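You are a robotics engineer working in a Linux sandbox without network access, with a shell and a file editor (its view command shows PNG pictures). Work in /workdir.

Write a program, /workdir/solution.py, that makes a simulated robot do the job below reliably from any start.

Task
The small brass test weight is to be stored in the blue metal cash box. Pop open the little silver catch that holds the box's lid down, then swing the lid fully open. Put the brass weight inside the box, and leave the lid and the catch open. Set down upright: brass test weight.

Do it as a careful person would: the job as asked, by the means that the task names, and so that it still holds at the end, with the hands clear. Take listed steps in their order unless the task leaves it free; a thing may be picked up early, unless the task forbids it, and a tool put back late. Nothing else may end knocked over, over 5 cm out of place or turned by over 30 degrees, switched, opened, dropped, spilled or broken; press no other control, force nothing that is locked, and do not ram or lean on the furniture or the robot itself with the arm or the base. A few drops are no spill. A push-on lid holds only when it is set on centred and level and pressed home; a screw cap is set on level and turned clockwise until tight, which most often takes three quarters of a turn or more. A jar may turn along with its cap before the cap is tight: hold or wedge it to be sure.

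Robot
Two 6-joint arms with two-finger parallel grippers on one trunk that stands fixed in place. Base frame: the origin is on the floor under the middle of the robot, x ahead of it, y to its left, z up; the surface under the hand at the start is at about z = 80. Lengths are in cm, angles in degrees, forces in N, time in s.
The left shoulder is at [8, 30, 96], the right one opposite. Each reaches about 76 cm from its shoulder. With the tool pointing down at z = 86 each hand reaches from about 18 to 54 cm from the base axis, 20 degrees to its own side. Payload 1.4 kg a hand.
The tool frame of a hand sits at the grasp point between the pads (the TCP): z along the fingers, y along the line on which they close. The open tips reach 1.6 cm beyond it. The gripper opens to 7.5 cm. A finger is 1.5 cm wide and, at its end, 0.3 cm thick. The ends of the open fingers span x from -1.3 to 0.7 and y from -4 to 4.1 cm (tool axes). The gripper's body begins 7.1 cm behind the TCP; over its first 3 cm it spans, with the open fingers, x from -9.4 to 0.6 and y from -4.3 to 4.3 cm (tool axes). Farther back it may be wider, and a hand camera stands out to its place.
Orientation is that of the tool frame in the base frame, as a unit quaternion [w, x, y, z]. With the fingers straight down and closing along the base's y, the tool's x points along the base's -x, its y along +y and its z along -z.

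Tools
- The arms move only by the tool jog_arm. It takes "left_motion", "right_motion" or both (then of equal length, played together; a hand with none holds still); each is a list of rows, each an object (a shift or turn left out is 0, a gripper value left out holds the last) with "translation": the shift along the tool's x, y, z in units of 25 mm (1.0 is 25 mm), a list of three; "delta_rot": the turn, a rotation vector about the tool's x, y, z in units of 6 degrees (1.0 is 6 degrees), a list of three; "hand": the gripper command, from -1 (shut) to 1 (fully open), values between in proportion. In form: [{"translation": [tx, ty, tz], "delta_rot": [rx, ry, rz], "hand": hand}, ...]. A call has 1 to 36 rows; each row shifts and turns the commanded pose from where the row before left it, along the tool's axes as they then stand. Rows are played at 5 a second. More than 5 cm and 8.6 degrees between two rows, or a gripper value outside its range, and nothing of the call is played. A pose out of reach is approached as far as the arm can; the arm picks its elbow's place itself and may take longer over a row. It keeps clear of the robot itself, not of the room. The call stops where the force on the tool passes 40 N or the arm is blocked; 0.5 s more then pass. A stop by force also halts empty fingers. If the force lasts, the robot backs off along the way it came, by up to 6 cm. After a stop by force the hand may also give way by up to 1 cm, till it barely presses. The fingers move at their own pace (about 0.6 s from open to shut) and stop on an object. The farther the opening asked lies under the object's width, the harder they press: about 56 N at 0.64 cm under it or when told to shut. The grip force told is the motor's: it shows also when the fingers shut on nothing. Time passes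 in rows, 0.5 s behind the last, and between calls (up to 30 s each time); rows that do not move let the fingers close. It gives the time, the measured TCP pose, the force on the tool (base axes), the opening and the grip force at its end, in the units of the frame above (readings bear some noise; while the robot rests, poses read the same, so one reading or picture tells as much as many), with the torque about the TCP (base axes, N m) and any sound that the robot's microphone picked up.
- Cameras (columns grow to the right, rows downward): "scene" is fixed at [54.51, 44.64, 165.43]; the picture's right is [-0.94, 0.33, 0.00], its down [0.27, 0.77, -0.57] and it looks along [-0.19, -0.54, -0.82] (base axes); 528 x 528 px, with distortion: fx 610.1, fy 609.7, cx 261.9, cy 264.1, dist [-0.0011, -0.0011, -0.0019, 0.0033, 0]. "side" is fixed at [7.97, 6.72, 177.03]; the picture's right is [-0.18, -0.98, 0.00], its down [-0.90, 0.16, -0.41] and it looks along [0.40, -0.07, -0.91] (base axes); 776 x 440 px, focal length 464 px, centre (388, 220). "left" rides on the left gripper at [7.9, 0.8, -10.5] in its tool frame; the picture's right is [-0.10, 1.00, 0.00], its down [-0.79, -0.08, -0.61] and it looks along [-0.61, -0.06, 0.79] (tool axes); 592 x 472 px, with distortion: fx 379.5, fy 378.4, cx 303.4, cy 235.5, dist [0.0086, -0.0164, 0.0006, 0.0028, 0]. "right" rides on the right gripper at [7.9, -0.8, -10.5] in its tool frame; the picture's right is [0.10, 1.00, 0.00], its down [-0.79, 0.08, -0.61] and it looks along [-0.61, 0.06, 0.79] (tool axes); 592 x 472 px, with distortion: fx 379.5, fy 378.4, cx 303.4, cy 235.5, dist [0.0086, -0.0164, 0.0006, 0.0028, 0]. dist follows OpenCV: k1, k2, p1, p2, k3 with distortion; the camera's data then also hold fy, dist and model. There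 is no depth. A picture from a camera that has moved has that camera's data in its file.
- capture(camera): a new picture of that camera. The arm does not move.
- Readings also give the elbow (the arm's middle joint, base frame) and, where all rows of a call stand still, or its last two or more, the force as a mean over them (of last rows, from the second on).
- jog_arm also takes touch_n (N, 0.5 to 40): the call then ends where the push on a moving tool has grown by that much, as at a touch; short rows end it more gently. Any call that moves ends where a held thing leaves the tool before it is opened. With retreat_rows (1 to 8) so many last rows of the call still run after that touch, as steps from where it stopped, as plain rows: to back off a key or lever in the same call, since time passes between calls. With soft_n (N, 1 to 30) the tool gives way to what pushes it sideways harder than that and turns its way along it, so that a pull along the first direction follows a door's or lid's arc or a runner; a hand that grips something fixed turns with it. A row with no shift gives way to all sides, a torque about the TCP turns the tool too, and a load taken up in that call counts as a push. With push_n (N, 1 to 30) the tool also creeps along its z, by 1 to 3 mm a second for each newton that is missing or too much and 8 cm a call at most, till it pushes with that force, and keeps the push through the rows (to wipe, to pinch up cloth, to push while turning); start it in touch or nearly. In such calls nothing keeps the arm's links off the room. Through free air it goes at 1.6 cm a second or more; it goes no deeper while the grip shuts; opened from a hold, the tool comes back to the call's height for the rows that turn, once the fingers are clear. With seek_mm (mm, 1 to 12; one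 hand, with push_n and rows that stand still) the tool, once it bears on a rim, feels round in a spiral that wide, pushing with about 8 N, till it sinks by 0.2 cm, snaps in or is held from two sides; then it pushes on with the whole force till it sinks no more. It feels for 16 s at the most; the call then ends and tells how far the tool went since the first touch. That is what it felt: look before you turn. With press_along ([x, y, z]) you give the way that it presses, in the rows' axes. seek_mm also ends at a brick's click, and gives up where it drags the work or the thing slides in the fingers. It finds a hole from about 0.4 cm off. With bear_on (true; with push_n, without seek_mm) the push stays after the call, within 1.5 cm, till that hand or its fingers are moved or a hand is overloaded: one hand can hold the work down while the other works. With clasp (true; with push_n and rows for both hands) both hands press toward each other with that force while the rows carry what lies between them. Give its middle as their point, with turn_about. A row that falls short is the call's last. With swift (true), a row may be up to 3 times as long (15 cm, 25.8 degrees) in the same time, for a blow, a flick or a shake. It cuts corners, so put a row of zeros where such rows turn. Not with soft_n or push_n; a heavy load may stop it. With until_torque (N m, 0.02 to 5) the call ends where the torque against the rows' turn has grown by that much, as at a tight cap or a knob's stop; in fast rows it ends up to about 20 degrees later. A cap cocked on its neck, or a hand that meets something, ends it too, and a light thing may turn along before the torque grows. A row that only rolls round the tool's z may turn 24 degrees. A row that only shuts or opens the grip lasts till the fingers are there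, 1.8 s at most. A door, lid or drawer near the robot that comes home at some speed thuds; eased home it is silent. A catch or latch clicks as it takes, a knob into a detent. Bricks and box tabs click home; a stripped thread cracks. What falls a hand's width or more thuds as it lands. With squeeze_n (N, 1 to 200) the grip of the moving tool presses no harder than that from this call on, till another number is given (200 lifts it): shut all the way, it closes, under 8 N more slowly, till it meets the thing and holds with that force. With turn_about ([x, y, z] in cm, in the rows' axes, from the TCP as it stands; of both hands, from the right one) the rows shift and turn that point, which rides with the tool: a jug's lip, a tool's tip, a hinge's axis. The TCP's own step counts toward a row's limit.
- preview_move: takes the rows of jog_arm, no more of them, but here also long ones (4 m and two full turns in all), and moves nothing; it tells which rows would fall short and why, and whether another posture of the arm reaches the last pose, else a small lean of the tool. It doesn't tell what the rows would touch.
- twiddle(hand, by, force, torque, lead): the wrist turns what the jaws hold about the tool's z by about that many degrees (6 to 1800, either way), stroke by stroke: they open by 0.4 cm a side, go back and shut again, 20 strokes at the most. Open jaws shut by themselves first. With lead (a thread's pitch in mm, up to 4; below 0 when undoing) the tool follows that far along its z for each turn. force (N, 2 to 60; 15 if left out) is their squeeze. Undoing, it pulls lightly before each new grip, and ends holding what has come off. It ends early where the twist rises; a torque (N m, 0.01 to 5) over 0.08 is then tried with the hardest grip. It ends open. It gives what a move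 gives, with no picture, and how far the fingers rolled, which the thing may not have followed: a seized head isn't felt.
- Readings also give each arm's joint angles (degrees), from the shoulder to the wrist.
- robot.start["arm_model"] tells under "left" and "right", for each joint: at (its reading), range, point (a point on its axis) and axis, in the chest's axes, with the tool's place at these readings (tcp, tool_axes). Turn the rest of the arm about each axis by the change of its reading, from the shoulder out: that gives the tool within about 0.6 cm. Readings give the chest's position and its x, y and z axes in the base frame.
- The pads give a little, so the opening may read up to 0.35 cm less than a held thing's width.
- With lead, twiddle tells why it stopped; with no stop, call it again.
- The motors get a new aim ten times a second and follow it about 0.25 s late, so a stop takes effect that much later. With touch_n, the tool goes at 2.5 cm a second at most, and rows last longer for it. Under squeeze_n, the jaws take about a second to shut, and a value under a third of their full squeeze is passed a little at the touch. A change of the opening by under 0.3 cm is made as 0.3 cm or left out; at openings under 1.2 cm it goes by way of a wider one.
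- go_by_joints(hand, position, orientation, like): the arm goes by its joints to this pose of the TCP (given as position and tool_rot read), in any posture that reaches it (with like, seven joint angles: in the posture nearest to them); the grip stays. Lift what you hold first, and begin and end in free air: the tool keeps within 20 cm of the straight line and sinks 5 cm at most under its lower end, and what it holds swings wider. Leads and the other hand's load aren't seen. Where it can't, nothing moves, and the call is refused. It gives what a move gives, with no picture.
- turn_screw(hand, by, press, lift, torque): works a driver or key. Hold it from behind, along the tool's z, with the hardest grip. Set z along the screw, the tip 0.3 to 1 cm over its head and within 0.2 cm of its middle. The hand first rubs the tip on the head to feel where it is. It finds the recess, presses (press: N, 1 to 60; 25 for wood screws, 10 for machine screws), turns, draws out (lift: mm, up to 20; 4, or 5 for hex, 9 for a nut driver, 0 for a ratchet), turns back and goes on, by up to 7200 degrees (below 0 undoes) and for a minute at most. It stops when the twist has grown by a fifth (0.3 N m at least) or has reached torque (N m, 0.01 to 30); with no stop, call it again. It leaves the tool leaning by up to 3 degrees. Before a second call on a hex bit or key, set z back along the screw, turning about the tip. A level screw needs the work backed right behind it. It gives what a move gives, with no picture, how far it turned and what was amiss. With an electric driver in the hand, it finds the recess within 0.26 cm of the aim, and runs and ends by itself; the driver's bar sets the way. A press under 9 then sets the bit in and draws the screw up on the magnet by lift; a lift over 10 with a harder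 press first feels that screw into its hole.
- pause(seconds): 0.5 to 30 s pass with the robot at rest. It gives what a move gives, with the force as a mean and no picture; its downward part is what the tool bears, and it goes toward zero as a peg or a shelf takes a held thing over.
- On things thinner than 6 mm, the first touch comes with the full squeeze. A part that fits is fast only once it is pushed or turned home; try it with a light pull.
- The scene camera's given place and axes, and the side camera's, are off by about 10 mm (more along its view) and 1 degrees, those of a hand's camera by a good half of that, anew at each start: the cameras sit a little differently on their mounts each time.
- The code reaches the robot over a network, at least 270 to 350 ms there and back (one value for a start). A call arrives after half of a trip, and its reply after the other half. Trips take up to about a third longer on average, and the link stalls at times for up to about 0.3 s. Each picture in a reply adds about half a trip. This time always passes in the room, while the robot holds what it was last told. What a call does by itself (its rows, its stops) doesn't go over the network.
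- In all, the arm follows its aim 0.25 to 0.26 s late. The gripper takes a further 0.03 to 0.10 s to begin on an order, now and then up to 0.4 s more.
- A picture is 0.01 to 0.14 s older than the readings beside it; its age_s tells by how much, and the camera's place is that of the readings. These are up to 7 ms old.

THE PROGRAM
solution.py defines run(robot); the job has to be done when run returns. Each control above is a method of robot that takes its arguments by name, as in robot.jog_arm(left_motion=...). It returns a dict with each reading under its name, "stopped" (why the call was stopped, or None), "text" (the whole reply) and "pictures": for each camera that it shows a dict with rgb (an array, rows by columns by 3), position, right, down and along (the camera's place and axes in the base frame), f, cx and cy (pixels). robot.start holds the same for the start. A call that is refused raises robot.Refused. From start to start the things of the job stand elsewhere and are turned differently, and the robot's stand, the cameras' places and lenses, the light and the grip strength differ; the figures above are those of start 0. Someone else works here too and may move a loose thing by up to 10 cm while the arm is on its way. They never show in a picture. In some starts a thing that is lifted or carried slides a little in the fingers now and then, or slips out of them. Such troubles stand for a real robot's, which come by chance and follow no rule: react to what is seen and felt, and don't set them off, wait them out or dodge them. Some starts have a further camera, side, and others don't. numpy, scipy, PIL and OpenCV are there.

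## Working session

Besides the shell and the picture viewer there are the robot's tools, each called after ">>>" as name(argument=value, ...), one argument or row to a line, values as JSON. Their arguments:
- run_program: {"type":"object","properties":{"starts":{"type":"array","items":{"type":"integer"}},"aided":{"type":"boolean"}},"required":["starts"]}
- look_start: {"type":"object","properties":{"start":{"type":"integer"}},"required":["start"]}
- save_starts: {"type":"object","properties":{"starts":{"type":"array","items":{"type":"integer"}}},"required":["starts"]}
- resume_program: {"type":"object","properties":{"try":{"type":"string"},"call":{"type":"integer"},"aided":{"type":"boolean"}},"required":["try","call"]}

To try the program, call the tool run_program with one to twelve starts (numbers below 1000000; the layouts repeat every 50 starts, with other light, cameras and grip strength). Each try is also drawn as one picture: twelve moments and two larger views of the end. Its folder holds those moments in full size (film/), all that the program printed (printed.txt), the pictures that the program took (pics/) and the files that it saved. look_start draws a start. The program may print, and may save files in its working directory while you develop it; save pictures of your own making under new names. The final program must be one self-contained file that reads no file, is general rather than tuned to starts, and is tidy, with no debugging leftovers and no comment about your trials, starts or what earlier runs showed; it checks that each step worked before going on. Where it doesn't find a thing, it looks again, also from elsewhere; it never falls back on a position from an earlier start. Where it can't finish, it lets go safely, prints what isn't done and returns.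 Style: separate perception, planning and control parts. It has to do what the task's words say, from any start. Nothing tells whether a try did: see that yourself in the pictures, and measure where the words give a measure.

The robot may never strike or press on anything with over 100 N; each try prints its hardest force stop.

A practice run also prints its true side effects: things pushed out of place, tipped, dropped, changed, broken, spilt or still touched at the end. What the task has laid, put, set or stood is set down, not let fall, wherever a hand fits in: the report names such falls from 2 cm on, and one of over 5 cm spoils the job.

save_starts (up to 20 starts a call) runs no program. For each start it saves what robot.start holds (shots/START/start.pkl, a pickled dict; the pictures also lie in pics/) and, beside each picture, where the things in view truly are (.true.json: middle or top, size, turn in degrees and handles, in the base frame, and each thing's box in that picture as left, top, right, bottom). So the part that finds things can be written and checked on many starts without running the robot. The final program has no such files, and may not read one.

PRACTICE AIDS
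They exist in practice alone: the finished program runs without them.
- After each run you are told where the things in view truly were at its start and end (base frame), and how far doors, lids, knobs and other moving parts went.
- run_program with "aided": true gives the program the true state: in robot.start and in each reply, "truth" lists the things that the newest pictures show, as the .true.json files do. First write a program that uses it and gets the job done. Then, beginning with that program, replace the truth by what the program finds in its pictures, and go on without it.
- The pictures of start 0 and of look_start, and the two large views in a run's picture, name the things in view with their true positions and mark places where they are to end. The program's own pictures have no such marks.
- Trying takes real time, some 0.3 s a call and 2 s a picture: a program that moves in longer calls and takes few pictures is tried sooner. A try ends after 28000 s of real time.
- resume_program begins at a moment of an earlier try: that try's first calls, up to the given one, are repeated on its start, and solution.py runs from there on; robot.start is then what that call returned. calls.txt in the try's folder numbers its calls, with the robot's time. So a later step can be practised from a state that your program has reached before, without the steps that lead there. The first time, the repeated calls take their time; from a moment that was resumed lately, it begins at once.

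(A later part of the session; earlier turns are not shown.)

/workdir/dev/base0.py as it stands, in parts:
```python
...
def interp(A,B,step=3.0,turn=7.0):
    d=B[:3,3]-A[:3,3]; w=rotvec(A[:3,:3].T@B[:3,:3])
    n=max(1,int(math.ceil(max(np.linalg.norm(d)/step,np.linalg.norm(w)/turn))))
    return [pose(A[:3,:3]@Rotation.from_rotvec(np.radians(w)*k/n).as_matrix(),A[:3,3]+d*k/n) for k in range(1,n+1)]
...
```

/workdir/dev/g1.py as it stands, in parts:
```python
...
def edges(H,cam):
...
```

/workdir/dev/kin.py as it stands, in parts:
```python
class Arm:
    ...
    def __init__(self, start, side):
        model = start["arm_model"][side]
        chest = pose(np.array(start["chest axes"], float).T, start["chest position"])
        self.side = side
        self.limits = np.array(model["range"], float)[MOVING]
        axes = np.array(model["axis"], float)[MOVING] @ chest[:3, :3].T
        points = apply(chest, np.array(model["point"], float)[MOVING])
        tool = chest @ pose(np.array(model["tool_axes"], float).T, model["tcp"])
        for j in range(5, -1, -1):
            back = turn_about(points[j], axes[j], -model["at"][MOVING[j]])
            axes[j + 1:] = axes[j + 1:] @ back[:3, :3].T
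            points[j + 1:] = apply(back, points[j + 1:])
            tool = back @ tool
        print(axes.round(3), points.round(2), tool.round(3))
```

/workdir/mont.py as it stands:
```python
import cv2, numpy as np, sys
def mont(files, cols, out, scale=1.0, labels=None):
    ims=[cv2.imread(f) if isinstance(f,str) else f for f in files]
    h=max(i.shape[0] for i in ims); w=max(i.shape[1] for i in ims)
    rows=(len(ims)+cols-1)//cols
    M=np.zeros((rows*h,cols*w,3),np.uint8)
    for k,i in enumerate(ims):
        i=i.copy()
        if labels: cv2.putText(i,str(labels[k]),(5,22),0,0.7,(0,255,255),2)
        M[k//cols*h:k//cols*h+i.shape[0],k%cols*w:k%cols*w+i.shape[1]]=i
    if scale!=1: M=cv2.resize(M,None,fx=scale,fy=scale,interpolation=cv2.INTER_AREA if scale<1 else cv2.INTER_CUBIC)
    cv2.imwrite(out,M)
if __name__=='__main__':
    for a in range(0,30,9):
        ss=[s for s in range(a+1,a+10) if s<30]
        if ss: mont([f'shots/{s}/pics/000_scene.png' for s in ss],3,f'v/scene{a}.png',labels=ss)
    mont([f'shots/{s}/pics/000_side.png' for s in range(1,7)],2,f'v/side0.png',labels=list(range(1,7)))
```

```bash
cd /workdir; mkdir -p src; cat > src/a_geometry.py <<'E'
"""Opens the cash box's catch and lid and stands the brass test weight inside it.

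The file has four parts: geometry (frames and shapes), perception, planning and control.
Lengths are in cm and angles in degrees. The box frame has its origin under the middle of the
box, x to the right of someone who faces the catch, y toward the hinge and z up.
"""
import itertools
import math

import cv2
import numpy as np
from scipy.ndimage import map_coordinates
from scipy.spatial.transform import Rotation

# ======================================================================================
# Geometry
# ======================================================================================

SIDES = ("left", "right")
X, Y, Z = np.eye(3)


def unit(v):
    v = np.asarray(v, float)
    return v / np.maximum(np.linalg.norm(v, axis=-1, keepdims=True), 1e-12)


def norm(v):
    return np.linalg.norm(v, axis=-1)


def rotation(vector):
    """Rotation matrices for rotation vectors in degrees."""
    vector = np.asarray(vector, float)
    matrices = Rotation.from_rotvec(np.radians(vector.reshape(-1, 3))).as_matrix()
    return matrices.reshape(vector.shape[:-1] + (3, 3))


def rotation_vector(matrix):
    vectors = np.degrees(Rotation.from_matrix(matrix.reshape(-1, 3, 3)).as_rotvec())
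    return vectors.reshape(matrix.shape[:-2] + (3,))


def turn(axis, degrees):
    return rotation(np.asarray(degrees, float)[..., None] * axis)


def pose(R=np.eye(3), p=(0.0, 0.0, 0.0)):
    R, p = np.asarray(R, float), np.asarray(p, float)
    T = np.zeros(np.broadcast_shapes(R.shape[:-2], p.shape[:-1]) + (4, 4))
    T[..., :3, :3], T[..., :3, 3], T[..., 3, 3] = R, p, 1.0
    return T


def rotate(R, v):
    return (R @ np.asarray(v, float)[..., None])[..., 0]


def inverse(T):
    R = np.swapaxes(T[..., :3, :3], -1, -2)
    return pose(R, -rotate(R, T[..., :3, 3]))


def apply(T, points):
    """Points (..., n, 3) moved by the poses T (..., 4, 4)."""
    return np.asarray(points, float) @ np.swapaxes(T[..., :3, :3], -1, -2) + T[..., None, :3, 3]


def at(T, point):
    """One point moved by the poses T."""
    return rotate(T[..., :3, :3], point) + T[..., :3, 3]


def shifted(T, shift):
    return pose(T[..., :3, :3], T[..., :3, 3] + shift)


def holding(R, local, point):
    """The pose with rotation R that has its own point `local` at `point`."""
    return pose(R, np.asarray(point, float) - rotate(R, local))


def turn_about(point, axis, degrees):
    return holding(turn(axis, degrees), point, point)


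def blend(A, B, share):
    """Poses on the straight way from A to B."""
    share = np.asarray(share, float)[..., None]
    spin = rotation_vector(A[:3, :3].T @ B[:3, :3])
    return pose(A[:3, :3] @ rotation(share * spin), A[:3, 3] + share * (B[:3, 3] - A[:3, 3]))


def line(A, B, step=1.0, angle=4.0):
    """Poses from A (left out) to B, at most `step` and `angle` apart."""
    spin = norm(rotation_vector(A[:3, :3].T @ B[:3, :3]))
    count = max(1, math.ceil(max(norm(B[:3, 3] - A[:3, 3]) / step, spin / angle)))
    return blend(A, B, np.arange(1, count + 1) / count)


def heading(T):
    return math.degrees(math.atan2(T[1, 0], T[0, 0]))


def wrap(degrees):
    return (degrees + 180.0) % 360.0 - 180.0


def grid(*axes):
    return np.stack(np.meshgrid(*axes, indexing="ij"), -1).reshape(-1, len(axes)).astype(float)


class Block:
    """A cuboid between two corners of a frame."""

    def __init__(self, low, high, frame=np.eye(4)):
        self.low, self.high, self.frame = np.array(low, float), np.array(high, float), frame
        self.middle, self.half = (self.low + self.high) / 2, (self.high - self.low) / 2

    def moved(self, T):
        return Block(self.low, self.high, T @ self.frame)

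    def grown(self, margin):
        return Block(self.low - margin, self.high + margin, self.frame)

    def corners(self):
        return apply(self.frame, grid(*zip(self.low, self.high)))

    def distance(self, points):
        """Signed distance of points (..., n, 3) from the surface."""
        beyond = np.abs(apply(inverse(self.frame), points) - self.middle) - self.half
        return norm(np.maximum(beyond, 0.0)) + np.minimum(beyond.max(-1), 0.0)

    def hides(self, eye, points, slack=0.15):
        """Whether the block lies between the eye and the points."""
        back = inverse(self.frame)
        origin = at(back, eye)
        ray = apply(back, points) - origin
        ray = np.where(np.abs(ray) < 1e-9, 1e-9, ray)
        a, b = (self.low - origin) / ray, (self.high - origin) / ray
        enter, leave = np.minimum(a, b).max(-1), np.maximum(a, b).min(-1)
        return (enter < leave) & (leave > 0) & (enter < 1 - slack / norm(ray))


# ---- The cash box and the weight ----

BODY = Block((-12, -8, 0), (12, 8, 7.5))
LID = Block((-12, -8, 7.52), (12, 8, 8.1))
SHUT_BOX = Block((-12, -8, 0), (12, 8, 8.05))
TAB = Block((4.0, -7.42, 8.1), (9.0, -6.58, 10.1))
PIN = Block((-0.3, -9.1, 7.4), (0.3, -8.0, 7.9))
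HOOK_ARM = Block((-1.25, -8.75, 3.9), (-0.65, -8.25, 8.7))
HOOK_BAR = Block((-1.25, -8.75, 8.1), (0.65, -8.25, 8.7))
HUB = Block((-0.75, -8.8, 3.9), (0.75, -8.1, 5.4))
WING = Block((-0.4, -10.55, 3.5), (0.4, -8.8, 6.1))
CATCH = (HOOK_ARM, HOOK_BAR, HUB, WING)
CATCH_PIVOT = np.array([0.0, -8.5, 4.8])
HINGE = np.array([0.0, 8.0, 7.8])
CATCH_OPEN, LID_OPEN = 80.0, 105.0
WALL, FLOOR = 0.4, 0.3
WALLS = (Block((-12, -8, 0), (12, WALL - 8, 7.5)), Block((-12, 8 - WALL, 0), (12, 8, 7.5)),
         Block((-12, -8, 0), (WALL - 12, 8, 7.5)), Block((12 - WALL, -8, 0), (12, 8, 7.5)),
         Block((-12, -8, 0), (12, 8, FLOOR)))


def lid_frame(degrees):
    return turn_about(HINGE, -X, degrees)


def catch_frame(degrees):
    return turn_about(CATCH_PIVOT, -Y, degrees)


# ---- The robot ----

TIP = np.array([0.1, 0.0, 1.55])
FULL_WIDTH = 7.5
# Sections through a finger: z, then the x of its slanted side, then its thickness.
FINGER = np.array([(1.55, -0.45, 0.28), (0.2, -1.75, 0.52), (-1.1, -2.95, 0.78), (-3.0, -4.7, 1.55),
                   (-4.95, -6.7, 2.35), (-6.0, -9.2, 2.4), (-7.1, -9.2, 2.4)])
FINGER_BACK = 0.7


def chain(a, b, radius, spacing=None):
    """Spheres (x, y, z, r) along a line."""
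    a, b = np.array(a, float), np.array(b, float)
    count = math.ceil(norm(b - a) / (spacing or 0.8 * radius)) + 1
    return np.c_[np.linspace(a, b, count), np.full(count, radius)]


def finger_points(width):
    """Points (x, y, z, 0) on the surface of both fingers, dense near the tips."""
    points = []
    for z in (1.55, 1.1, 0.6, 0.1, -0.5, -1.1, -2.0, -3.0, -4.0, -4.95, -6.0, -7.1):
        slant, thick = (np.interp(-z, -FINGER[:, 0], FINGER[:, k]) for k in (1, 2))
        count = min(5, 2 + int((FINGER_BACK - slant) / 0.9))
        for x in np.linspace(slant, FINGER_BACK, count):
            for y in (width / 2 + thick,) + ((width / 2,) if width > 1.0 else ()):
                points += [(x, y, z, 0.0), (x, -y, z, 0.0)]
    return np.array(points)


HAND_SPHERES = np.concatenate(
    [chain((x, -4.4, -8.3), (x, 4.4, -8.3), 1.5, 2.2) for x in (-0.7, -3.2, -5.7, -8.1)]
    + [chain((-4.4, 0, -11), (-4.4, 0, -14), 3.1), chain((-8.6, 0, -11), (-8.6, 0, -11), 2.0),
       chain((-1.5, 0, -13.3), (8.0, 0, -11.7), 1.0, 1.3), chain((8.7, 0, -11.6), (8.7, 0, -11.6), 2.2)])
WRIST_SPHERES = np.concatenate([chain((-5.2, 0, 7.4), (0.5, 0, 7.4), 3.5), chain((-4.8, 0, 4), (-4.8, 0, 4), 2.6),
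                                chain((0, -1, 0), (0, 1, 0), 3.4), chain((0, 0, 3), (0, 0, 3), 3.0)])
FOREARM_SPHERES = np.concatenate([chain((-6, 0, 5), (-6, 0, 24.5), 3.0), chain((0, -1.6, 0), (0, 1.6, 0), 3.6),
                                  chain((-4, -1.6, 3), (-4, 1.6, 3), 3.4)])
UPPER_ARM_SPHERES = chain((0, 0, 0), (0, 0, 24), 3.5)
MOVING_JOINTS = [0, 1, 3, 4, 5, 6]


class Arm:
    """Kinematics and shape of one arm, in the base frame. Joint vectors hold the six moving joints."""

    def __init__(self, start, side):
        model = start["arm_model"][side]
        chest = pose(np.array(start["chest axes"], float).T, start["chest position"])
        axes = np.array(model["axis"], float)[MOVING_JOINTS] @ chest[:3, :3].T
        points = apply(chest, np.array(model["point"], float)[MOVING_JOINTS])
        tcp = at(chest, model["tcp"])
        for j in range(5, -1, -1):
            back = turn_about(points[j], unit(axes[j]), -model["at"][MOVING_JOINTS[j]])
            axes[j + 1:] = axes[j + 1:] @ back[:3, :3].T
            points[j + 1:] = apply(back, points[j + 1:])
            tcp = at(back, tcp)
        self.side = side
        self.limits = np.array(model["range"], float)[MOVING_JOINTS]
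        self.sign = np.sign(axes[0, 2])
        self.base = np.array([points[0, 0], points[0, 1], points[1, 2]])
        self.shoulder = points[1, 0] - points[0, 0]
        self.upper = points[2, 2] - points[1, 2]
        self.fore = (points[3] - points[2]) * (1, 0, 1)
        self.wrist = points[4, 2] - points[3, 2]
        self.reach = np.array([tcp[0] - points[5, 0], 0.0, abs(tcp[1] - points[4, 1])])

    def frames(self, q):
        """Frames of the upper arm, forearm, wrist and tool."""
        q = np.moveaxis(np.asarray(q, float), -1, 0)
        upper = pose(turn(Z, self.sign * q[0]), self.base) @ pose(turn(Y, q[1]), self.shoulder * X)
        fore = upper @ pose(turn(Y, q[2]), self.upper * Z)
        wrist = fore @ pose(turn(Y, q[3]), self.fore)
        R = turn(X, self.sign * (q[4] - 90.0)) @ turn(Z, self.sign * q[5])
        return upper, fore, wrist, wrist @ pose(R, self.wrist * Z + rotate(R, self.reach))

    def tool(self, q):
        return self.frames(q)[3]

    def solve(self, T):
        """Joints for tool poses, and the room left to the nearest limit (below 0: out of reach)."""
        centre = at(T, -self.reach) - self.base
        yaw = np.degrees(np.arctan2(centre[..., 1], centre[..., 0]))
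        R = turn(Z, -yaw) @ T[..., :3, :3]
        pitch = np.degrees(np.arctan2(R[..., 0, 2], R[..., 2, 2]))
        pitch = (pitch + 60.0) % 360.0 - 60.0
        lean = -np.degrees(np.arcsin(np.clip(R[..., 1, 2], -1, 1)))
        rest = turn(X, -lean) @ turn(Y, -pitch) @ R
        roll = np.degrees(np.arctan2(rest[..., 1, 0], rest[..., 0, 0]))
        out = norm(centre[..., :2]) - self.shoulder - self.wrist * np.sin(np.radians(pitch))
        up = centre[..., 2] - self.wrist * np.cos(np.radians(pitch))
        fore, span = norm(self.fore), np.hypot(out, up)
        cosine = (span ** 2 - self.upper ** 2 - fore ** 2) / (2 * self.upper * fore)
        bend = np.arccos(np.clip(cosine, -1, 1))
        shoulder = np.degrees(np.arctan2(out, up) - np.arctan2(fore * np.sin(bend), self.upper + fore * np.cos(bend)))
        elbow = np.degrees(bend - math.atan2(self.fore[0], self.fore[2]))
        q = np.stack([self.sign * yaw, shoulder, elbow, pitch - shoulder - elbow,
                      90.0 + self.sign * lean, self.sign * roll], -1)
        room = np.minimum(q - self.limits[:, 0], self.limits[:, 1] - q).min(-1)
        return q, np.minimum(room, 8.0 * (self.upper + fore - span))

    def spheres(self, q, width):
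        """Centres (..., n, 3) and radii (n) that cover the arm; the fingers' points come first."""
        upper, fore, wrist, tool = self.frames(q)
        parts = ((tool, finger_points(width)), (tool, HAND_SPHERES), (wrist, WRIST_SPHERES),
                 (fore, FOREARM_SPHERES), (upper, UPPER_ARM_SPHERES))
        return (np.concatenate([apply(T, s[:, :3]) for T, s in parts], -2),
                np.concatenate([s[:, 3] for _, s in parts]))
E
cat > dev/ov.py <<'E'
import sys,pickle,json; sys.path.insert(0,'.')
exec(open('src/a_geometry.py').read())
from mont import mont
def camT(p): return pose(np.stack([p['right'],p['down'],p['along']],1),p['position'])
def draw(p,arms,qs,ws,c,half,k):
    im=cv2.resize((255*(p['rgb'][...,::-1]/255)**.7).astype(np.uint8),None,fx=k,fy=k,interpolation=cv2.INTER_CUBIC)
    m=np.zeros(im.shape[:2],np.uint8)
    for a,q,w in zip(arms,qs,ws):
        P,r=a.spheres(q,w);C=apply(inverse(camT(p)),P);u=(C[:,:2]/C[:,2:]*p['f']+[p['cx'],p['cy']]+.5)*k
        for uu,rr,z in zip(u,r,C[:,2]):
            if rr>0: cv2.circle(m,tuple(map(int,uu)),int(rr*p['f']/z*k),1,-1)
            else: cv2.circle(im,tuple(map(int,uu)),1,(0,0,255),-1)
    cv2.drawContours(im,cv2.findContours(m,cv2.RETR_LIST,cv2.CHAIN_APPROX_NONE)[0],-1,(0,255,255),1)
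    im=cv2.copyMakeBorder(im,400,400,400,400,0);x,y=int(c[0]*k)+400,int(c[1]*k)+400
    return im[y-half:y+half,x-half:x+half]
out=[]
for s,cam,c,k in [(2,'scene',(330,140),1.8),(6,'scene',(180,100),1.5),(3,'scene',(340,120),1.8),(5,'scene',(280,170),1.8)]:
    st=pickle.load(open(f'shots/{s}/start.pkl','rb'));arms=[Arm(st,h) for h in SIDES];qs=[np.array(st[h+'_joint angles'])[MOVING_JOINTS] for h in SIDES]
    for a,q in zip(arms,qs):
        T=a.tool(q); print((T[:3,3]-st[a.side+'_position']).round(2),(a.solve(T)[0]-q).round(2))
    out.append(draw(st['pictures'][cam],arms,qs,[7.5,7.5],c,240,k))
log=pickle.load(open('runs/004_start0/log.pkl','rb'))
out.append(draw(log[7]['pictures']['scene'],arms[:1],[np.array([9.2,-9.5,125.8,-27,82.8,-89.5])],[7.5],(340,380),240,1.5))
out.append(draw(log[10]['pictures']['scene'],arms[:1],[np.array([1,-8.8,116.1,-17.6,74.4,-.2])],[7.5],(340,380),240,1.5))
mont(out,3,'v/a.png')
E
python3 dev/ov.py
```

```text
[ 0.01 -0.   -0.01] [-0. -0.  0. -0.  0. -0.]
[0.05 0.03 0.03] [-0.  0. -0.  0.  0. -0.]
[-0.01 -0.    0.03] [ 0.  0.  0. -0.  0.  0.]
[-0.03  0.02  0.02] [-0. -0. -0.  0.  0. -0.]
[ 0.02 -0.03  0.02] [ 0. -0. -0.  0.  0.  0.]
[ 0.01 -0.    0.02] [-0.  0. -0. -0.  0. -0.]
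[-0.04  0.03 -0.03] [ 0. -0.  0.  0.  0.  0.]
[-0.03 -0.01 -0.03] [ 0.  0. -0.  0.  0.  0.]
```

View /workdir/v/a.png

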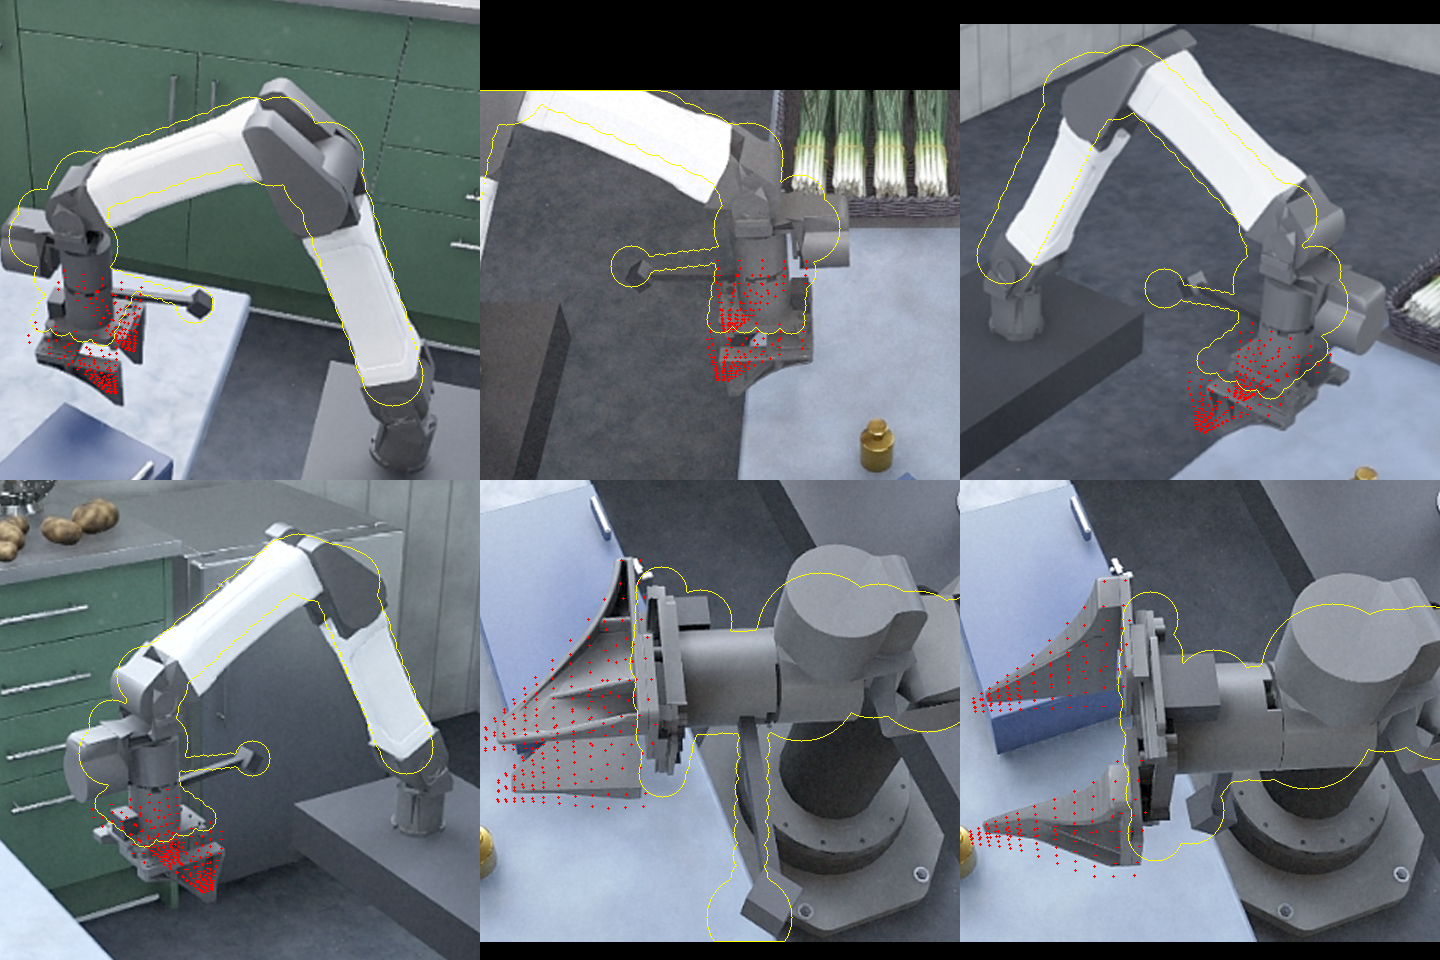

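```bash
cd /workdir; cat > src/b_perception.py <<'E'


# ======================================================================================
# Perception
# ======================================================================================

TABLE = 80.0
# One finger's outline as its hand camera sees it, from the pad's plane: back edge, then slanted edge.
FINGER_OUTLINE = (np.array([(0.65, 2.38, -6.68), (0.68, 2.34, -4.94), (0.67, 0.75, -1.11), (0.70, 0.26, 1.55)]),
                  np.array([(0.68, 0.0, 1.55), (-0.40, 0.0, 1.55), (-1.70, 0.02, 0.21), (-5.76, 0.31, -4.19)]))


def camera_pose(picture):
    axes = np.stack([picture["right"], picture["down"], picture["along"]], 1)
    return pose(Rotation.from_matrix(axes).as_matrix(), picture["position"])


def nudge(T, change, centre):
    """T shifted by change[:3] and turned by change[3:] about a point, all in its outer frame."""
    change = np.asarray(change, float)
    return holding(rotation(change[..., 3:]), centre, centre + change[..., :3]) @ T


class View:
    """A picture with its camera. Points are given in the camera's frame unless a pose comes with them."""

    def __init__(self, picture, name):
        self.name, self.rgb, self.frame = name, np.asarray(picture["rgb"]), camera_pose(picture)
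        self.focal = np.array([picture["f"], picture.get("fy", picture["f"])], float)
        self.centre = np.array([picture["cx"], picture["cy"]], float)
        self.distortion = np.array(picture.get("dist", np.zeros(5)), float)
        self.size = np.array(self.rgb.shape[1::-1])
        self.colour = np.log(cv2.GaussianBlur(self.rgb.astype(np.float32), (0, 0), 0.8) + 16.0)
        self.blue = self.colour[..., 2] - 0.7 * self.colour[..., 0] - 0.3 * self.colour[..., 1]
        self.free = np.ones(self.rgb.shape[:2], np.uint8)

    def project(self, points, T=None):
        points = points if T is None else apply(T, points)
        depth = points[..., 2:]
        x, y = np.moveaxis(np.clip(points[..., :2] / np.maximum(depth, 0.5), -20, 20), -1, 0)
        k1, k2, p1, p2, k3 = self.distortion
        r = np.minimum(x * x + y * y, 1.5)
        gain = 1 + r * (k1 + r * (k2 + r * k3))
        near = r < 1.5
        bent = np.stack([x * gain + near * (2 * p1 * x * y + p2 * (r + 2 * x * x)),
                         y * gain + near * (p1 * (r + 2 * y * y) + 2 * p2 * x * y)], -1)
        return bent * self.focal + self.centre

    def rays(self, pixels):
        """Directions in the camera's frame."""
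        matrix = np.array([[self.focal[0], 0, self.centre[0]], [0, self.focal[1], self.centre[1]], [0, 0, 1]])
        flat = cv2.undistortPoints(np.asarray(pixels, float).reshape(-1, 1, 2), matrix, self.distortion)[:, 0]
        return unit(np.c_[flat, np.ones(len(flat))]).reshape(np.shape(pixels)[:-1] + (3,))

    def nearest(self, image, pixels):
        index = np.clip(np.rint(pixels), 0, self.size - 1).astype(np.intp)
        return image[index[..., 1], index[..., 0]]

    def shows(self, pixels):
        inside = ((pixels > 2) & (pixels < self.size - 3)).all(-1)
        return inside & (self.nearest(self.free, pixels) > 0)

    def smooth(self, pixels):
        where = [pixels[..., 1], pixels[..., 0]]
        return np.stack([map_coordinates(self.colour[..., c], where, order=1, mode="nearest") for c in range(3)], -1)

    def fill(self, image, points, value):
        """Paints the convex outline of some points."""
        hull = cv2.convexHull(np.rint(self.project(points) * 16).astype(np.int32))
        cv2.fillConvexPoly(image, hull, value, shift=4)

    def cover_spheres(self, centres, radii):
        for centre, radius in zip(centres, radii):
            if centre[2] > radius + 1.0:
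                pixel = self.project(centre)
                cv2.circle(self.free, tuple(int(v) for v in pixel), int(radius * self.focal[0] / centre[2]) + 1, 0, -1)

    def cover_hand(self, mount, width):
        """Masks the gripper that carries this camera."""
        back = inverse(mount)
        for sign in (-1, 1):
            sections = [[(x, sign * (width / 2 + y), z) for x in (slant, FINGER_BACK) for y in (-0.1, thick)]
                        for z, slant, thick in FINGER]
            for near, far in zip(sections, sections[1:]):
                self.fill(self.free, apply(back, near + far), 0)
        self.fill(self.free, apply(back, grid((-9.4, 0.9), (-max(4.4, width / 2 + 2.4), max(4.4, width / 2 + 2.4)),
                                              (-10.0, -6.8))), 0)
        self.free = cv2.erode(self.free, np.ones((9, 9), np.uint8))


class Outline:
    """Sample points on the edges of a model, each with its edge's direction and a step into the part."""

    def __init__(self, points, along, inward, rim):
        self.points, self.along, self.inward, self.rim = points, along, inward, rim

    def __len__(self):
        return len(self.points)

    def pick(self, chosen):
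        return Outline(self.points[chosen], self.along[chosen], self.inward[chosen], self.rim[chosen])

    def in_picture(self, view, T):
        """Pixels of the points, and unit normals that point out of the part."""
        pixels = view.project(self.points, T)
        along = unit(view.project(self.points + 0.05 * self.along, T) - pixels)
        normals = along[..., ::-1] * (-1, 1)
        inward = view.project(self.points + 0.05 * self.inward, T) - pixels
        return pixels, np.where((normals * inward).sum(-1, keepdims=True) > 0, -normals, normals)


def block_outline(blocks, eye, spacing, hiders=()):
    """The edges of blocks that an eye sees; `rim` marks those with nothing of the blocks behind them."""
    found = []
    for block in blocks:
        local, R = at(inverse(block.frame), eye) - block.middle, block.frame[:3, :3]
        for a, sb, sc in itertools.product(range(3), (-1, 1), (-1, 1)):
            b, c = (a + 1) % 3, (a + 2) % 3
            facing = int(local[b] * sb > block.half[b]) + int(local[c] * sc > block.half[c])
            count = round(2 * block.half[a] / spacing)
            if facing and count:
                points = np.zeros((count, 3))
                points[:, a] = ((np.arange(count) + 0.5) / count * 2 - 1) * block.half[a]
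                points[:, b], points[:, c] = sb * block.half[b], sc * block.half[c]
                inward = -sb * R[:, b] - sc * R[:, c]
                found.append(np.c_[apply(block.frame, points + block.middle), np.tile(R[:, a], (count, 1)),
                                   np.tile(inward, (count, 1)), np.full(count, facing == 1)])
    table = np.concatenate(found)
    outline = Outline(table[:, :3], table[:, 3:6], table[:, 6:9], table[:, 9] > 0)
    hidden = np.zeros(len(outline), bool)
    beyond = eye + 3.0 * (outline.points - 0.1 * outline.inward - eye)
    for block in tuple(blocks) + tuple(hiders):
        hidden |= block.grown(-0.03).hides(eye, outline.points)
    for block in blocks:
        outline.rim &= ~block.hides(eye, beyond)
    return outline.pick(~hidden)


def find_edges(view, pixels, normals, reach):
    """The strongest colour step within `reach` pixels along each normal: its offset and its size."""
    steps = np.arange(-reach - 1.0, reach + 1.01, 0.5)
    profile = view.smooth(pixels[:, None] + steps[:, None] * normals[:, None])
    size = norm(profile[:, 4:] - profile[:, :-4])
    best = np.clip((size * (1 - 0.35 * (steps[2:-2] / reach) ** 2)).argmax(1), 1, size.shape[1] - 2)
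    before, peak, after = (size[np.arange(len(best)), best + k] for k in (-1, 0, 1))
    fraction = np.clip((before - after) / np.minimum(before + after - 2 * peak, -1e-6) / 2, -1, 1)
    return steps[2:-2][best] + 0.5 * fraction, np.where(peak >= np.maximum(before, after) * 0.9, peak, 0.0)


def align(view, outline, place, x, spread, reaches=(5, 3, 2, 2)):
    """Fits the numbers x, of which `place` makes the outline's pose, to the picture's edges.

    The prior of x is 0 with the given spread. Returns x, its covariance, and the share of the
    outline in view that lies on an edge.
    """
    x = np.array(x, float)
    for reach in reaches:
        pixels, normals = outline.in_picture(view, place(x))
        offsets, sizes = find_edges(view, pixels, normals, reach)
        shown = view.shows(pixels)
        trust = shown * np.clip((sizes - 0.04) / 0.12, 0, 1)
        targets = pixels + offsets[:, None] * normals
        for _ in range(3):
            tried = view.project(outline.points, place(x + np.r_[[np.zeros(len(x))], 1e-3 * np.eye(len(x))]))
            errors = ((tried - targets) * normals).sum(-1)
            slopes = (errors[1:] - errors[0]) / 1e-3
            weights = trust / (1 + (errors[0] / (0.35 * reach)) ** 2) / 4.0
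            information = (slopes * weights) @ slopes.T + np.diag(1.0 / spread ** 2)
            x -= np.linalg.solve(information, slopes @ (weights * errors[0]) + x / spread ** 2)
    support = (trust * (np.abs(errors[0]) < 1.3)).sum() / max(shown.sum(), 0.25 * len(outline))
    return x, np.linalg.inv(information), support


def calibrate_mount(views, mount, width):
    """Where a hand camera truly sits, from the fingers in its pictures. Returns the pose and its support."""
    rows = []
    for sign, (edge, inward) in itertools.product((-1, 1), zip(FINGER_OUTLINE, (-Y, Y))):
        for a, b in zip(edge, edge[1:]):
            count = max(4, round(3.5 * norm(b - a)))
            for share in (np.arange(count) + 0.5) / count:
                if (a + share * (b - a))[2] > -5.6:
                    row = np.array([a + share * (b - a) + width / 2 * Y, unit(b - a), inward])
                    rows.append(row * (1, sign, 1))
    points, along, inward = np.moveaxis(np.array(rows), 1, 0)
    outline = Outline(points, along, inward, np.ones(len(points), bool))

    def place(x):
        return inverse(nudge(mount, x, mount[:3, 3]))

    shifts = np.c_[grid(*[np.arange(-2.1, 2.11, 0.15)] * 3), np.zeros((29 ** 3, 3))]
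    sparse = outline.pick(slice(None, None, 3))
    best = (mount, 0.0)
    for view in views:
        normals = 4.0 * sparse.in_picture(view, inverse(mount))[1]
        pixels = view.project(sparse.points, place(shifts))
        light = view.colour[..., 2]
        step = view.nearest(light, pixels + normals) - view.nearest(light, pixels - normals)
        x = shifts[np.clip(step, -0.3, 0.5).sum(-1).argmax()]
        x, _, support = align(view, outline, place, x, np.array([0.6] * 3 + [0.4] * 3), (7, 5, 3, 2, 2))
        if support > best[1]:
            best = (inverse(place(x)), support)
    return best


def box_blocks(lid):
    """What shows of the box at a lid angle."""
    return (SHUT_BOX,) if lid < 1.0 else (BODY, LID.moved(lid_frame(lid)))


def box_contrast(view, outline, T, gap):
    """How well the poses T put the box's outline between blue and less blue, and its creases on steps."""
    pixels, normals = outline.in_picture(view, T)
    inner, outer = pixels - gap * normals, pixels + gap * normals
    bluer = np.clip((view.nearest(view.blue, inner) - view.nearest(view.blue, outer)) / 0.2, -0.5, 1)
    step = np.clip(norm(view.nearest(view.colour, inner) - view.nearest(view.colour, outer)) / 0.4, 0, 1)
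    score = np.where(outline.rim, 0.75 * bluer + 0.25 * step, 0.5 * step)
    return (np.where(view.shows(inner) & view.shows(outer), score, 0.25)).mean(-1)


def distinct(candidates, scores, count, apart):
    """The best candidates that differ by more than `apart` in some number."""
    kept = []
    for index in np.argsort(-scores)[:3000]:
        if all((np.abs(candidates[index] - other) > apart).any() for other in kept):
            kept.append(candidates[index])
            if len(kept) == count:
                break
    return np.array(kept)


class BoxFit:
    """A pose of the box in a camera's frame, with its covariance about `centre` and its quality."""

    def __init__(self, view, relative, covariance, support, contrast):
        self.view, self.relative, self.covariance = view, relative, covariance
        self.support, self.contrast = support, contrast
        self.quality = support + contrast

    def is_good(self):
        return self.support > 0.5 and self.contrast > 0.33


def fit_box(view, camera, box, lid, loose, slack, centre):
    """Finds the box near the pose `box`, as seen from about the pose `camera`.

    `loose` is how far the box may be off on the table (cm, degrees), and `slack` how far the
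    camera may be off (cm, degrees) about the point `centre`.
    """
    spread = np.array([slack[0]] * 3 + [slack[1]] * 3 + [loose[0], loose[0], loose[1]])

    def place(x):
        moved = pose(turn(Z, x[..., 8]), box[:3, 3] + x[..., 6:9] * (1, 1, 0)) @ pose(box[:3, :3])
        return inverse(nudge(camera, x[..., :6], centre)) @ moved

    def outline_at(x, spacing):
        return block_outline(box_blocks(lid), inverse(place(x))[:3, 3], spacing)

    random = np.random.default_rng(1)
    outline = outline_at(np.zeros(9), 3.0)
    scale = view.focal[0] / max(norm(place(np.zeros(9))[:3, 3]), 15.0)
    crowd = random.normal(size=(3000, 9)) * spread * 1.3
    for gap, width in ((1.0, 0.35), (0.7, 0.2), (0.45, 0.12), (0.3, 0.07), (0.2, 0.04)):
        scores = box_contrast(view, outline, place(crowd), max(2.0, gap * scale))
        scores -= 0.004 * ((crowd / spread) ** 2).sum(-1)
        parents = crowd[np.argsort(-scores)[:int(200 * gap)]]
        crowd = parents[random.integers(len(parents), size=1200)] + random.normal(size=(1200, 9)) * spread * width
    fits = []
    for x in distinct(parents, -np.arange(len(parents)), 5, 0.25 * spread):
        outline = outline_at(x, 0.5)
        x, covariance, support = align(view, outline, place, x, spread, (8, 5, 3, 2, 2))
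        T = place(x)
        fits.append(BoxFit(view, T, camera_covariance(place, x, covariance, at(inverse(camera), centre)), support,
                           box_contrast(view, outline, T, 3.0)))
    return max(fits, key=lambda fit: fit.quality)


def camera_covariance(place, x, covariance, point):
    """Covariance of a point that rides with the camera, and of the camera's turn, in the box's frame."""
    cameras = inverse(place(x + np.r_[[np.zeros(len(x))], 1e-3 * np.eye(len(x))]))
    slopes = np.c_[at(cameras[1:], point) - at(cameras[0], point),
                   rotation_vector(cameras[1:, :3, :3] @ cameras[0, :3, :3].T)] / 1e-3
    return slopes.T @ covariance @ slopes


def level(T):
    return pose(turn(Z, heading(T)), (T[0, 3], T[1, 3], TABLE))


def search_box(view, camera):
    """Looks all over the counter for the shut box. Its front and back are not told apart."""
    places = grid(np.arange(20.0, 95.0, 1.5), np.arange(-55.0, 55.0, 1.5), (TABLE,))
    back = inverse(camera)
    core = view.project(places[:, None] + grid((-4, 0, 4), (-4, 0, 4), (6,)), back)
    blue = np.where(view.shows(core), view.nearest(view.blue, core), 0.0).mean(-1)
    places = places[np.argsort(-blue)[:500]]
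    guesses, scores = [], []
    for yaw in np.arange(0.0, 180.0, 6.0):
        boxes = pose(turn(Z, yaw), places)
        outline = block_outline((SHUT_BOX,), at(inverse(boxes[0]), camera[:3, 3]), 3.0)
        guesses.append(np.c_[places, np.full(len(places), yaw)])
        scores.append(box_contrast(view, outline, back @ boxes, 1.2 * view.focal[0] / norm(camera[:3, 3] - places[0])))
    fits = [fit_box(view, camera, pose(turn(Z, guess[3]), guess[:3]), 0.0, (1.2, 5.0), (0.8, 0.8), guess[:3])
            for guess in distinct(np.concatenate(guesses), np.concatenate(scores), 3, np.array([3, 3, 1, 15]))]
    return max(fits, key=lambda fit: fit.quality)


def standing_box(camera, relative):
    """The level pose on the table that looks from the camera like the pose `relative`."""
    box = camera @ relative
    eye, middle = camera[:3, 3], at(box, (0, 0, 6))
    ray = middle - eye
    point = eye + ray * (TABLE + 6 - eye[2]) / ray[2]
    return level(pose(box[:3, :3], (point + middle) / 2))


def edge_support(view, T, blocks, hiders, spacing=0.25):
    """The share of some blocks' edges that the picture shows, and how many points of them are in view."""
    outline = block_outline(blocks, inverse(T)[:3, 3], spacing, hiders)
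    pixels, normals = outline.in_picture(view, T)
    shown = view.shows(pixels)
    if not shown.any():
        return 0.0, 0
    _, sizes = find_edges(view, pixels[shown], normals[shown], 1.5)
    return float(np.clip((sizes - 0.05) / 0.25, 0, 1).mean()), int(shown.sum())


def facing_evidence(view, relative):
    """Above 0 where the tab and the catch show on the side that the pose calls the front."""
    votes = []
    for T in (relative, relative @ pose(turn(Z, 180.0))):
        parts = [edge_support(view, T, blocks, (SHUT_BOX,)) for blocks in ((TAB,), (HOOK_BAR, WING))]
        votes.append(sum((share - 0.35) * min(1.0, count / 25) for share, count in parts))
    return votes[0] - votes[1]
E
cat > dev/lib.py <<'E'
import sys,pickle,json,glob,os,time; sys.path.insert(0,'/workdir'); sys.path.insert(0,'/workdir/dev')
os.environ.setdefault('OMP_NUM_THREADS','1'); os.environ.setdefault('OPENBLAS_NUM_THREADS','1')
for _f in sorted(glob.glob('/workdir/src/*.py')): exec(compile(open(_f).read(),_f,'exec'))
from mont import mont
np.set_printoptions(suppress=True,precision=2,linewidth=200)
def load_start(s):
    st=pickle.load(open(f'/workdir/shots/{s}/start.pkl','rb'));T={}
    for f in glob.glob(f'/workdir/shots/{s}/pics/*.true.json'):
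        for t in json.load(open(f))['things']: T[t['name']]=t
    return st,T
def true_box(T):
    y=np.array(T['float box lid']['pivot'][:2])-T['float box catch']['pivot'][:2]
    return pose(turn(Z,math.degrees(math.atan2(y[1],y[0]))-90),[*T['float box']['centre'][:2],80])
def read_pose(r,h):
    w,x,y,z=r[h+'_tool_rot']; return pose(Rotation.from_quat([x,y,z,w]).as_matrix(),r[h+'_position'])
def show(view,T=None,blocks=(),k=1,mask=True):
    im=cv2.resize((255*(view.rgb[...,::-1]/255)**.75).astype(np.uint8),None,fx=k,fy=k,interpolation=cv2.INTER_CUBIC)
    if mask: cv2.drawContours(im,[c*k for c in cv2.findContours(1-view.free,cv2.RETR_LIST,cv2.CHAIN_APPROX_NONE)[0]],-1,(0,0,255),1)
    if T is not None:
        o=block_outline(blocks,inverse(T)[:3,3],.4)
        for u,r in zip(view.project(o.points,T),o.rim): cv2.circle(im,tuple(int((v+.5)*k) for v in u),1,(0,255,255) if r else (0,255,0),-1)
    return im
E
cat > dev/t_box.py <<'E'
from lib import *
rel={}
for s in range(38):
    st,T=load_start(s);B=true_box(T);arms=[Arm(st,h) for h in SIDES];line_=f'{s}'
    for c in ('scene','side'):
        v=View(st['pictures'][c],c)
        for a in arms:
            P,r=a.spheres(np.array(st[a.side+'_joint angles'])[MOVING_JOINTS],7.5); v.cover_spheres(apply(inverse(v.frame),P),r+1)
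        t=time.time();f=search_box(v,v.frame);e=facing_evidence(v,f.relative)
        R=f.relative if e>0 else f.relative@pose(turn(Z,180.));b=standing_box(v.frame,R);rel[s,c]=R
        line_+=f' | sup {f.support:.2f} con {f.contrast:.2f} ev {abs(e):.2f} err {(b[:2,3]-B[:2,3]).round(1)} {wrap(heading(b)-heading(B)):.1f} {time.time()-t:.1f}s'
    for h in SIDES:
        v=View(st['pictures'][h],h);M=inverse(read_pose(st,h))@v.frame;m,sup=calibrate_mount([v],M,7.5);line_+=f' {sup:.2f}'
    print(line_,flush=True)
pickle.dump(rel,open('dev/rel.pkl','wb'))
E
python3 dev/t_box.py
```

```text
0 | sup 0.96 con 0.70 ev 1.53 err [-1.7  0.1] -1.6 1.1s | sup 0.98 con 0.86 ev 1.51 err [-0.1  0.8] -0.6 0.9s 0.94 0.93
1 | sup 0.90 con 0.79 ev 0.95 err [ 1.4 -1.1] -0.4 1.0s | sup 0.94 con 0.75 ev 0.88 err [-0.2  0.7] -0.3 1.0s 0.94 0.95
2 | sup 0.97 con 0.72 ev 1.22 err [-1.4  1.1] 0.0 0.8s | sup 0.80 con 0.62 ev 1.15 err [-2.   0.4] -0.4 0.9s 0.93 0.91
3 | sup 0.89 con 0.71 ev 1.05 err [1.2 1.1] -1.1 1.0s | sup 0.86 con 0.82 ev 1.18 err [ 0.6 -0.2] 0.2 1.0s 0.94 0.96
4 | sup 0.86 con 0.65 ev 1.17 err [0.5 1.8] 1.0 1.0s | sup 0.91 con 0.91 ev 0.63 err [ 1.1 -0.3] 0.4 0.6s 0.95 0.95
5 | sup 0.97 con 0.73 ev 1.26 err [0.7 1.7] -0.2 1.0s | sup 0.93 con 0.78 ev 1.46 err [-1.3 -0.7] -0.5 0.9s 0.86 0.93
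6 | sup 0.96 con 0.76 ev 1.08 err [ 0.9 -0.7] 0.6 1.0s | sup 0.81 con 0.72 ev 1.67 err [ 0.  -0.1] 0.2 0.9s 0.90 0.95
7 | sup 0.85 con 0.70 ev 1.22 err [-2.5  0.2] 0.0 1.1s | sup 0.97 con 0.77 ev 1.02 err [-1.5 -1. ] -0.4 1.1s 0.96 0.92
8 | sup 0.84 con 0.75 ev 1.01 err [ 0.  -0.2] -0.4 1.0s | sup 0.87 con 0.69 ev 1.20 err [ 0.2 -0.2] 0.4 1.0s 0.97 0.94
9 | sup 0.92 con 0.76 ev 0.88 err [-0.   0.2] -0.2 1.0s | sup 0.93 con 0.72 ev 1.14 err [ 0.6 -1. ] 0.7 1.1s 0.96 0.98
10 | sup 0.98 con 0.80 ev 1.01 err [-0.9 -0.2] 0.8 1.0s | sup 0.75 con 0.64 ev 1.03 err [-0.  0.] 1.2 0.8s 0.96 0.92
11 | sup 0.98 con 0.74 ev 1.58 err [-1.3  1.6] -0.8 0.8s | sup 0.96 con 0.74 ev 1.23 err [-0.8 -1.2] 0.5 0.9s 0.95 0.96
12 | sup 0.95 con 0.55 ev 0.76 err [ 1.4 -0.4] 0.5 0.9s | sup 0.92 con 0.83 ev 1.26 err [0.1 0.7] 1.0 0.9s 0.94 0.98
13 | sup 0.97 con 0.88 ev 0.95 err [0.9 1.2] 0.3 0.9s | sup 0.94 con 0.42 ev 1.15 err [-1. -1.] -1.1 0.9s 0.94 0.92
14 | sup 0.95 con 0.90 ev 1.40 err [0.6 1.6] 0.9 0.8s | sup 0.93 con 0.76 ev 0.98 err [0.6 1.9] 0.1 0.9s 0.93 0.93
15 | sup 0.96 con 0.72 ev 1.14 err [-0.2  0.2] 0.3 1.0s | sup 0.92 con 0.71 ev 1.04 err [-1.  -0.9] -1.0 0.9s 0.95 0.92
16 | sup 0.92 con 0.85 ev 1.19 err [ 2.4 -0.1] -0.4 0.8s | sup 0.85 con 0.73 ev 1.22 err [ 0.7 -0.1] -0.1 0.8s 0.93 0.96
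17 | sup 0.93 con 0.79 ev 1.31 err [0.7 0.9] -0.3 0.7s | sup 0.99 con 0.83 ev 1.41 err [-0.4 -0. ] -0.0 0.9s 0.95 0.95
18 | sup 0.94 con 0.82 ev 1.33 err [-0.6 -1.3] 0.6 0.9s | sup 0.87 con 0.74 ev 1.44 err [-0.5 -0.5] 0.5 1.0s 0.93 0.96
19 | sup 0.97 con 0.79 ev 1.00 err [-1.1 -1.4] 0.8 1.2s | sup 0.93 con 0.82 ev 1.49 err [-1.4 -1.2] 0.1 1.1s 0.93 0.95
20 | sup 0.93 con 0.75 ev 1.18 err [-0.9  0.6] -0.2 1.1s | sup 0.97 con 0.82 ev 1.26 err [0.4 0.1] 0.2 1.0s 0.93 0.98
21 | sup 0.97 con 0.79 ev 0.98 err [-0.1  0.7] -0.6 1.0s | sup 0.87 con 0.72 ev 1.34 err [-0.4 -1. ] 0.4 1.0s 0.93 0.92
22 | sup 0.92 con 0.55 ev 1.02 err [ 0.3 -2.3] 0.1 1.0s | sup 0.94 con 0.74 ev 1.19 err [-0.3 -0.9] -0.2 1.0s 0.96 0.92
23 | sup 0.96 con 0.74 ev 1.56 err [0.6 1.9] -0.2 1.0s | sup 0.91 con 0.80 ev 1.13 err [ 0.8 -0.1] 0.5 1.0s 0.94 0.92
24 | sup 0.88 con 0.63 ev 1.40 err [-0.5  1. ] -0.5 1.1s | sup 0.82 con 0.80 ev 1.30 err [-1.1 -0.6] -0.1 1.0s 0.88 0.94
25 | sup 0.90 con 0.65 ev 0.95 err [-0.6  1.6] -0.3 1.1s | sup 0.90 con 0.70 ev 1.12 err [-0.7 -0.3] -0.6 1.1s 0.91 0.93
26 | sup 1.00 con 0.89 ev 1.31 err [ 0.4 -1.7] -1.4 0.8s | sup 0.31 con 0.28 ev 0.12 err [14.8  2.3] -176.8 1.0s 0.96 0.93
27 | sup 0.91 con 0.74 ev 0.73 err [-2.2 -1.4] -0.0 1.1s | sup 0.97 con 0.61 ev 0.85 err [ 1.  -0.6] 0.4 1.1s 0.94 0.93
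28 | sup 0.98 con 0.82 ev 1.08 err [-0.6 -0.1] 0.2 1.1s | sup 0.85 con 0.76 ev 0.95 err [1.3 1.5] 0.6 1.1s 0.96 0.94
29 | sup 0.96 con 0.77 ev 1.00 err [ 0. -3.] 0.1 1.2s | sup 0.90 con 0.74 ev 1.18 err [0.  0.6] 0.5 1.2s 0.94 0.95
30 | sup 0.97 con 0.83 ev 1.09 err [ 0.  -1.1] -0.6 1.1s | sup 0.95 con 0.59 ev 0.96 err [0.4 0.5] 0.4 1.1s 0.91 0.96
31 | sup 0.96 con 0.83 ev 1.19 err [-0.  -1.7] -0.3 0.9s | sup 0.90 con 0.74 ev 1.12 err [-1.4  0.7] -0.3 0.9s 0.94 0.96
32 | sup 0.85 con 0.77 ev 1.15 err [-0.8 -0.4] -0.2 1.1s | sup 0.97 con 0.86 ev 1.40 err [ 0.6 -0.1] -0.4 1.0s 0.94 0.94
33 | sup 0.93 con 0.77 ev 1.02 err [1.3 0.3] -0.1 1.1s | sup 0.99 con 0.81 ev 1.70 err [-0.3 -0.8] 0.1 1.0s 0.94 0.93
34 | sup 0.86 con 0.75 ev 0.92 err [ 1.  -0.2] 0.1 1.1s | sup 0.96 con 0.85 ev 1.27 err [-0.4 -0.1] 0.1 1.0s 0.94 0.98
35 | sup 0.98 con 0.86 ev 1.27 err [-0.5  0.5] -0.6 0.9s | sup 0.79 con 0.58 ev 0.95 err [ 0.3 -0.7] 0.0 0.9s 0.94 0.97
36 | sup 0.78 con 0.57 ev 1.29 err [-0.3 -1.3] -0.3 0.9s | sup 0.93 con 0.75 ev 1.42 err [0.1 0.4] 0.6 1.0s 0.93 0.94
37 | sup 0.87 con 0.77 ev 0.96 err [-0.8  2. ] 0.0 1.0s | sup 0.91 con 0.80 ev 1.12 err [0.5 1.4] 0.4 1.0s 0.93 0.96
```

```bash
cd /workdir; python3 - <<'E'
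s=open('src/a_geometry.py').read()
a=s.index("HAND_SPHERES =");b=s.index("MOVING_JOINTS =")
s=s[:a]+'''HAND_SPHERES = np.concatenate(
    [chain((x, -4.0, -8.3), (x, 4.0, -8.3), 1.4, 2.0) for x in (-0.7, -3.2, -5.7, -8.1)]
    + [chain((-4.4, 0, -11), (-4.4, 0, -14), 3.1), chain((-8.2, 0, -11), (-8.2, 0, -11), 1.9),
       chain((-1.5, 0, -12.7), (8.0, 0, -11.5), 1.0, 1.3), chain((8.7, 0, -11.6), (8.7, 0, -11.6), 2.2)])
WRIST_SPHERES = np.concatenate([chain((-5.8, 0, 7.4), (0.3, 0, 7.4), 3.5), chain((-4.8, 0, 4), (-4.8, 0, 4), 2.6),
                                chain((0, -1, 0), (0, 1, 0), 3.4), chain((0, 0, 3), (0, 0, 3), 3.0)])
FOREARM_SPHERES = np.concatenate([chain((-5.8, 0, 6), (-5.8, 0, 24.5), 3.5), chain((0, -1.6, 0), (0, 1.6, 0), 3.6),
                                  chain((-4, -1.6, 3), (-4, 1.6, 3), 3.6)])
UPPER_ARM_SPHERES = chain((0, 0, 0), (0, 0, 24), 3.6)
'''+s[b:]
open('src/a_geometry.py','w').write(s)
E
cat > dev/ov2.py <<'E'
from lib import *
rel=pickle.load(open('dev/rel.pkl','rb'))
C=[]
for s in range(38):
    st,T=load_start(s)
    for cam in('scene','side'):
        p=st['pictures'][cam];v=View(p,cam);F=true_box(T)@inverse(rel[s,cam])
        for h in SIDES:
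            a=Arm(st,h);q=np.array(st[h+'_joint angles'])[MOVING_JOINTS];P,r=a.spheres(q,7.5);u=v.project(P,inverse(F))
            d=unit(np.array([35,30*(1 if h=='left' else -1),110])-F[:3,3])
            if v.shows(u).mean()>.97 and (s,cam)!=(26,'side'): C.append((abs(d[1]),s,cam,h,F,u,P,r,v))
C.sort(key=lambda c:-c[0]);out=[]
for _,s,cam,h,F,u,P,r,v in C[:5]+C[-1:]:
    k=2;im=show(v,k=k);m=np.zeros(im.shape[:2],np.uint8);z=apply(inverse(F),P)[:,2]
    for uu,rr,zz in zip((u+.5)*k,r,z):
        if rr>0: cv2.circle(m,tuple(map(int,uu)),int(rr*v.focal[0]/zz*k),1,-1)
        else: cv2.circle(im,tuple(map(int,uu)),1,(0,0,255),-1)
    cv2.drawContours(im,cv2.findContours(m,cv2.RETR_LIST,cv2.CHAIN_APPROX_NONE)[0],-1,(0,255,255),1)
    c=((u.min(0)+u.max(0))/2*k).astype(int)+300;im=cv2.copyMakeBorder(im,300,300,300,300,0);out.append(im[c[1]-240:c[1]+240,c[0]-250:c[0]+250])
mont(out,3,'v/a.png')
E
python3 dev/ov2.py
```

```text
(no output)
```

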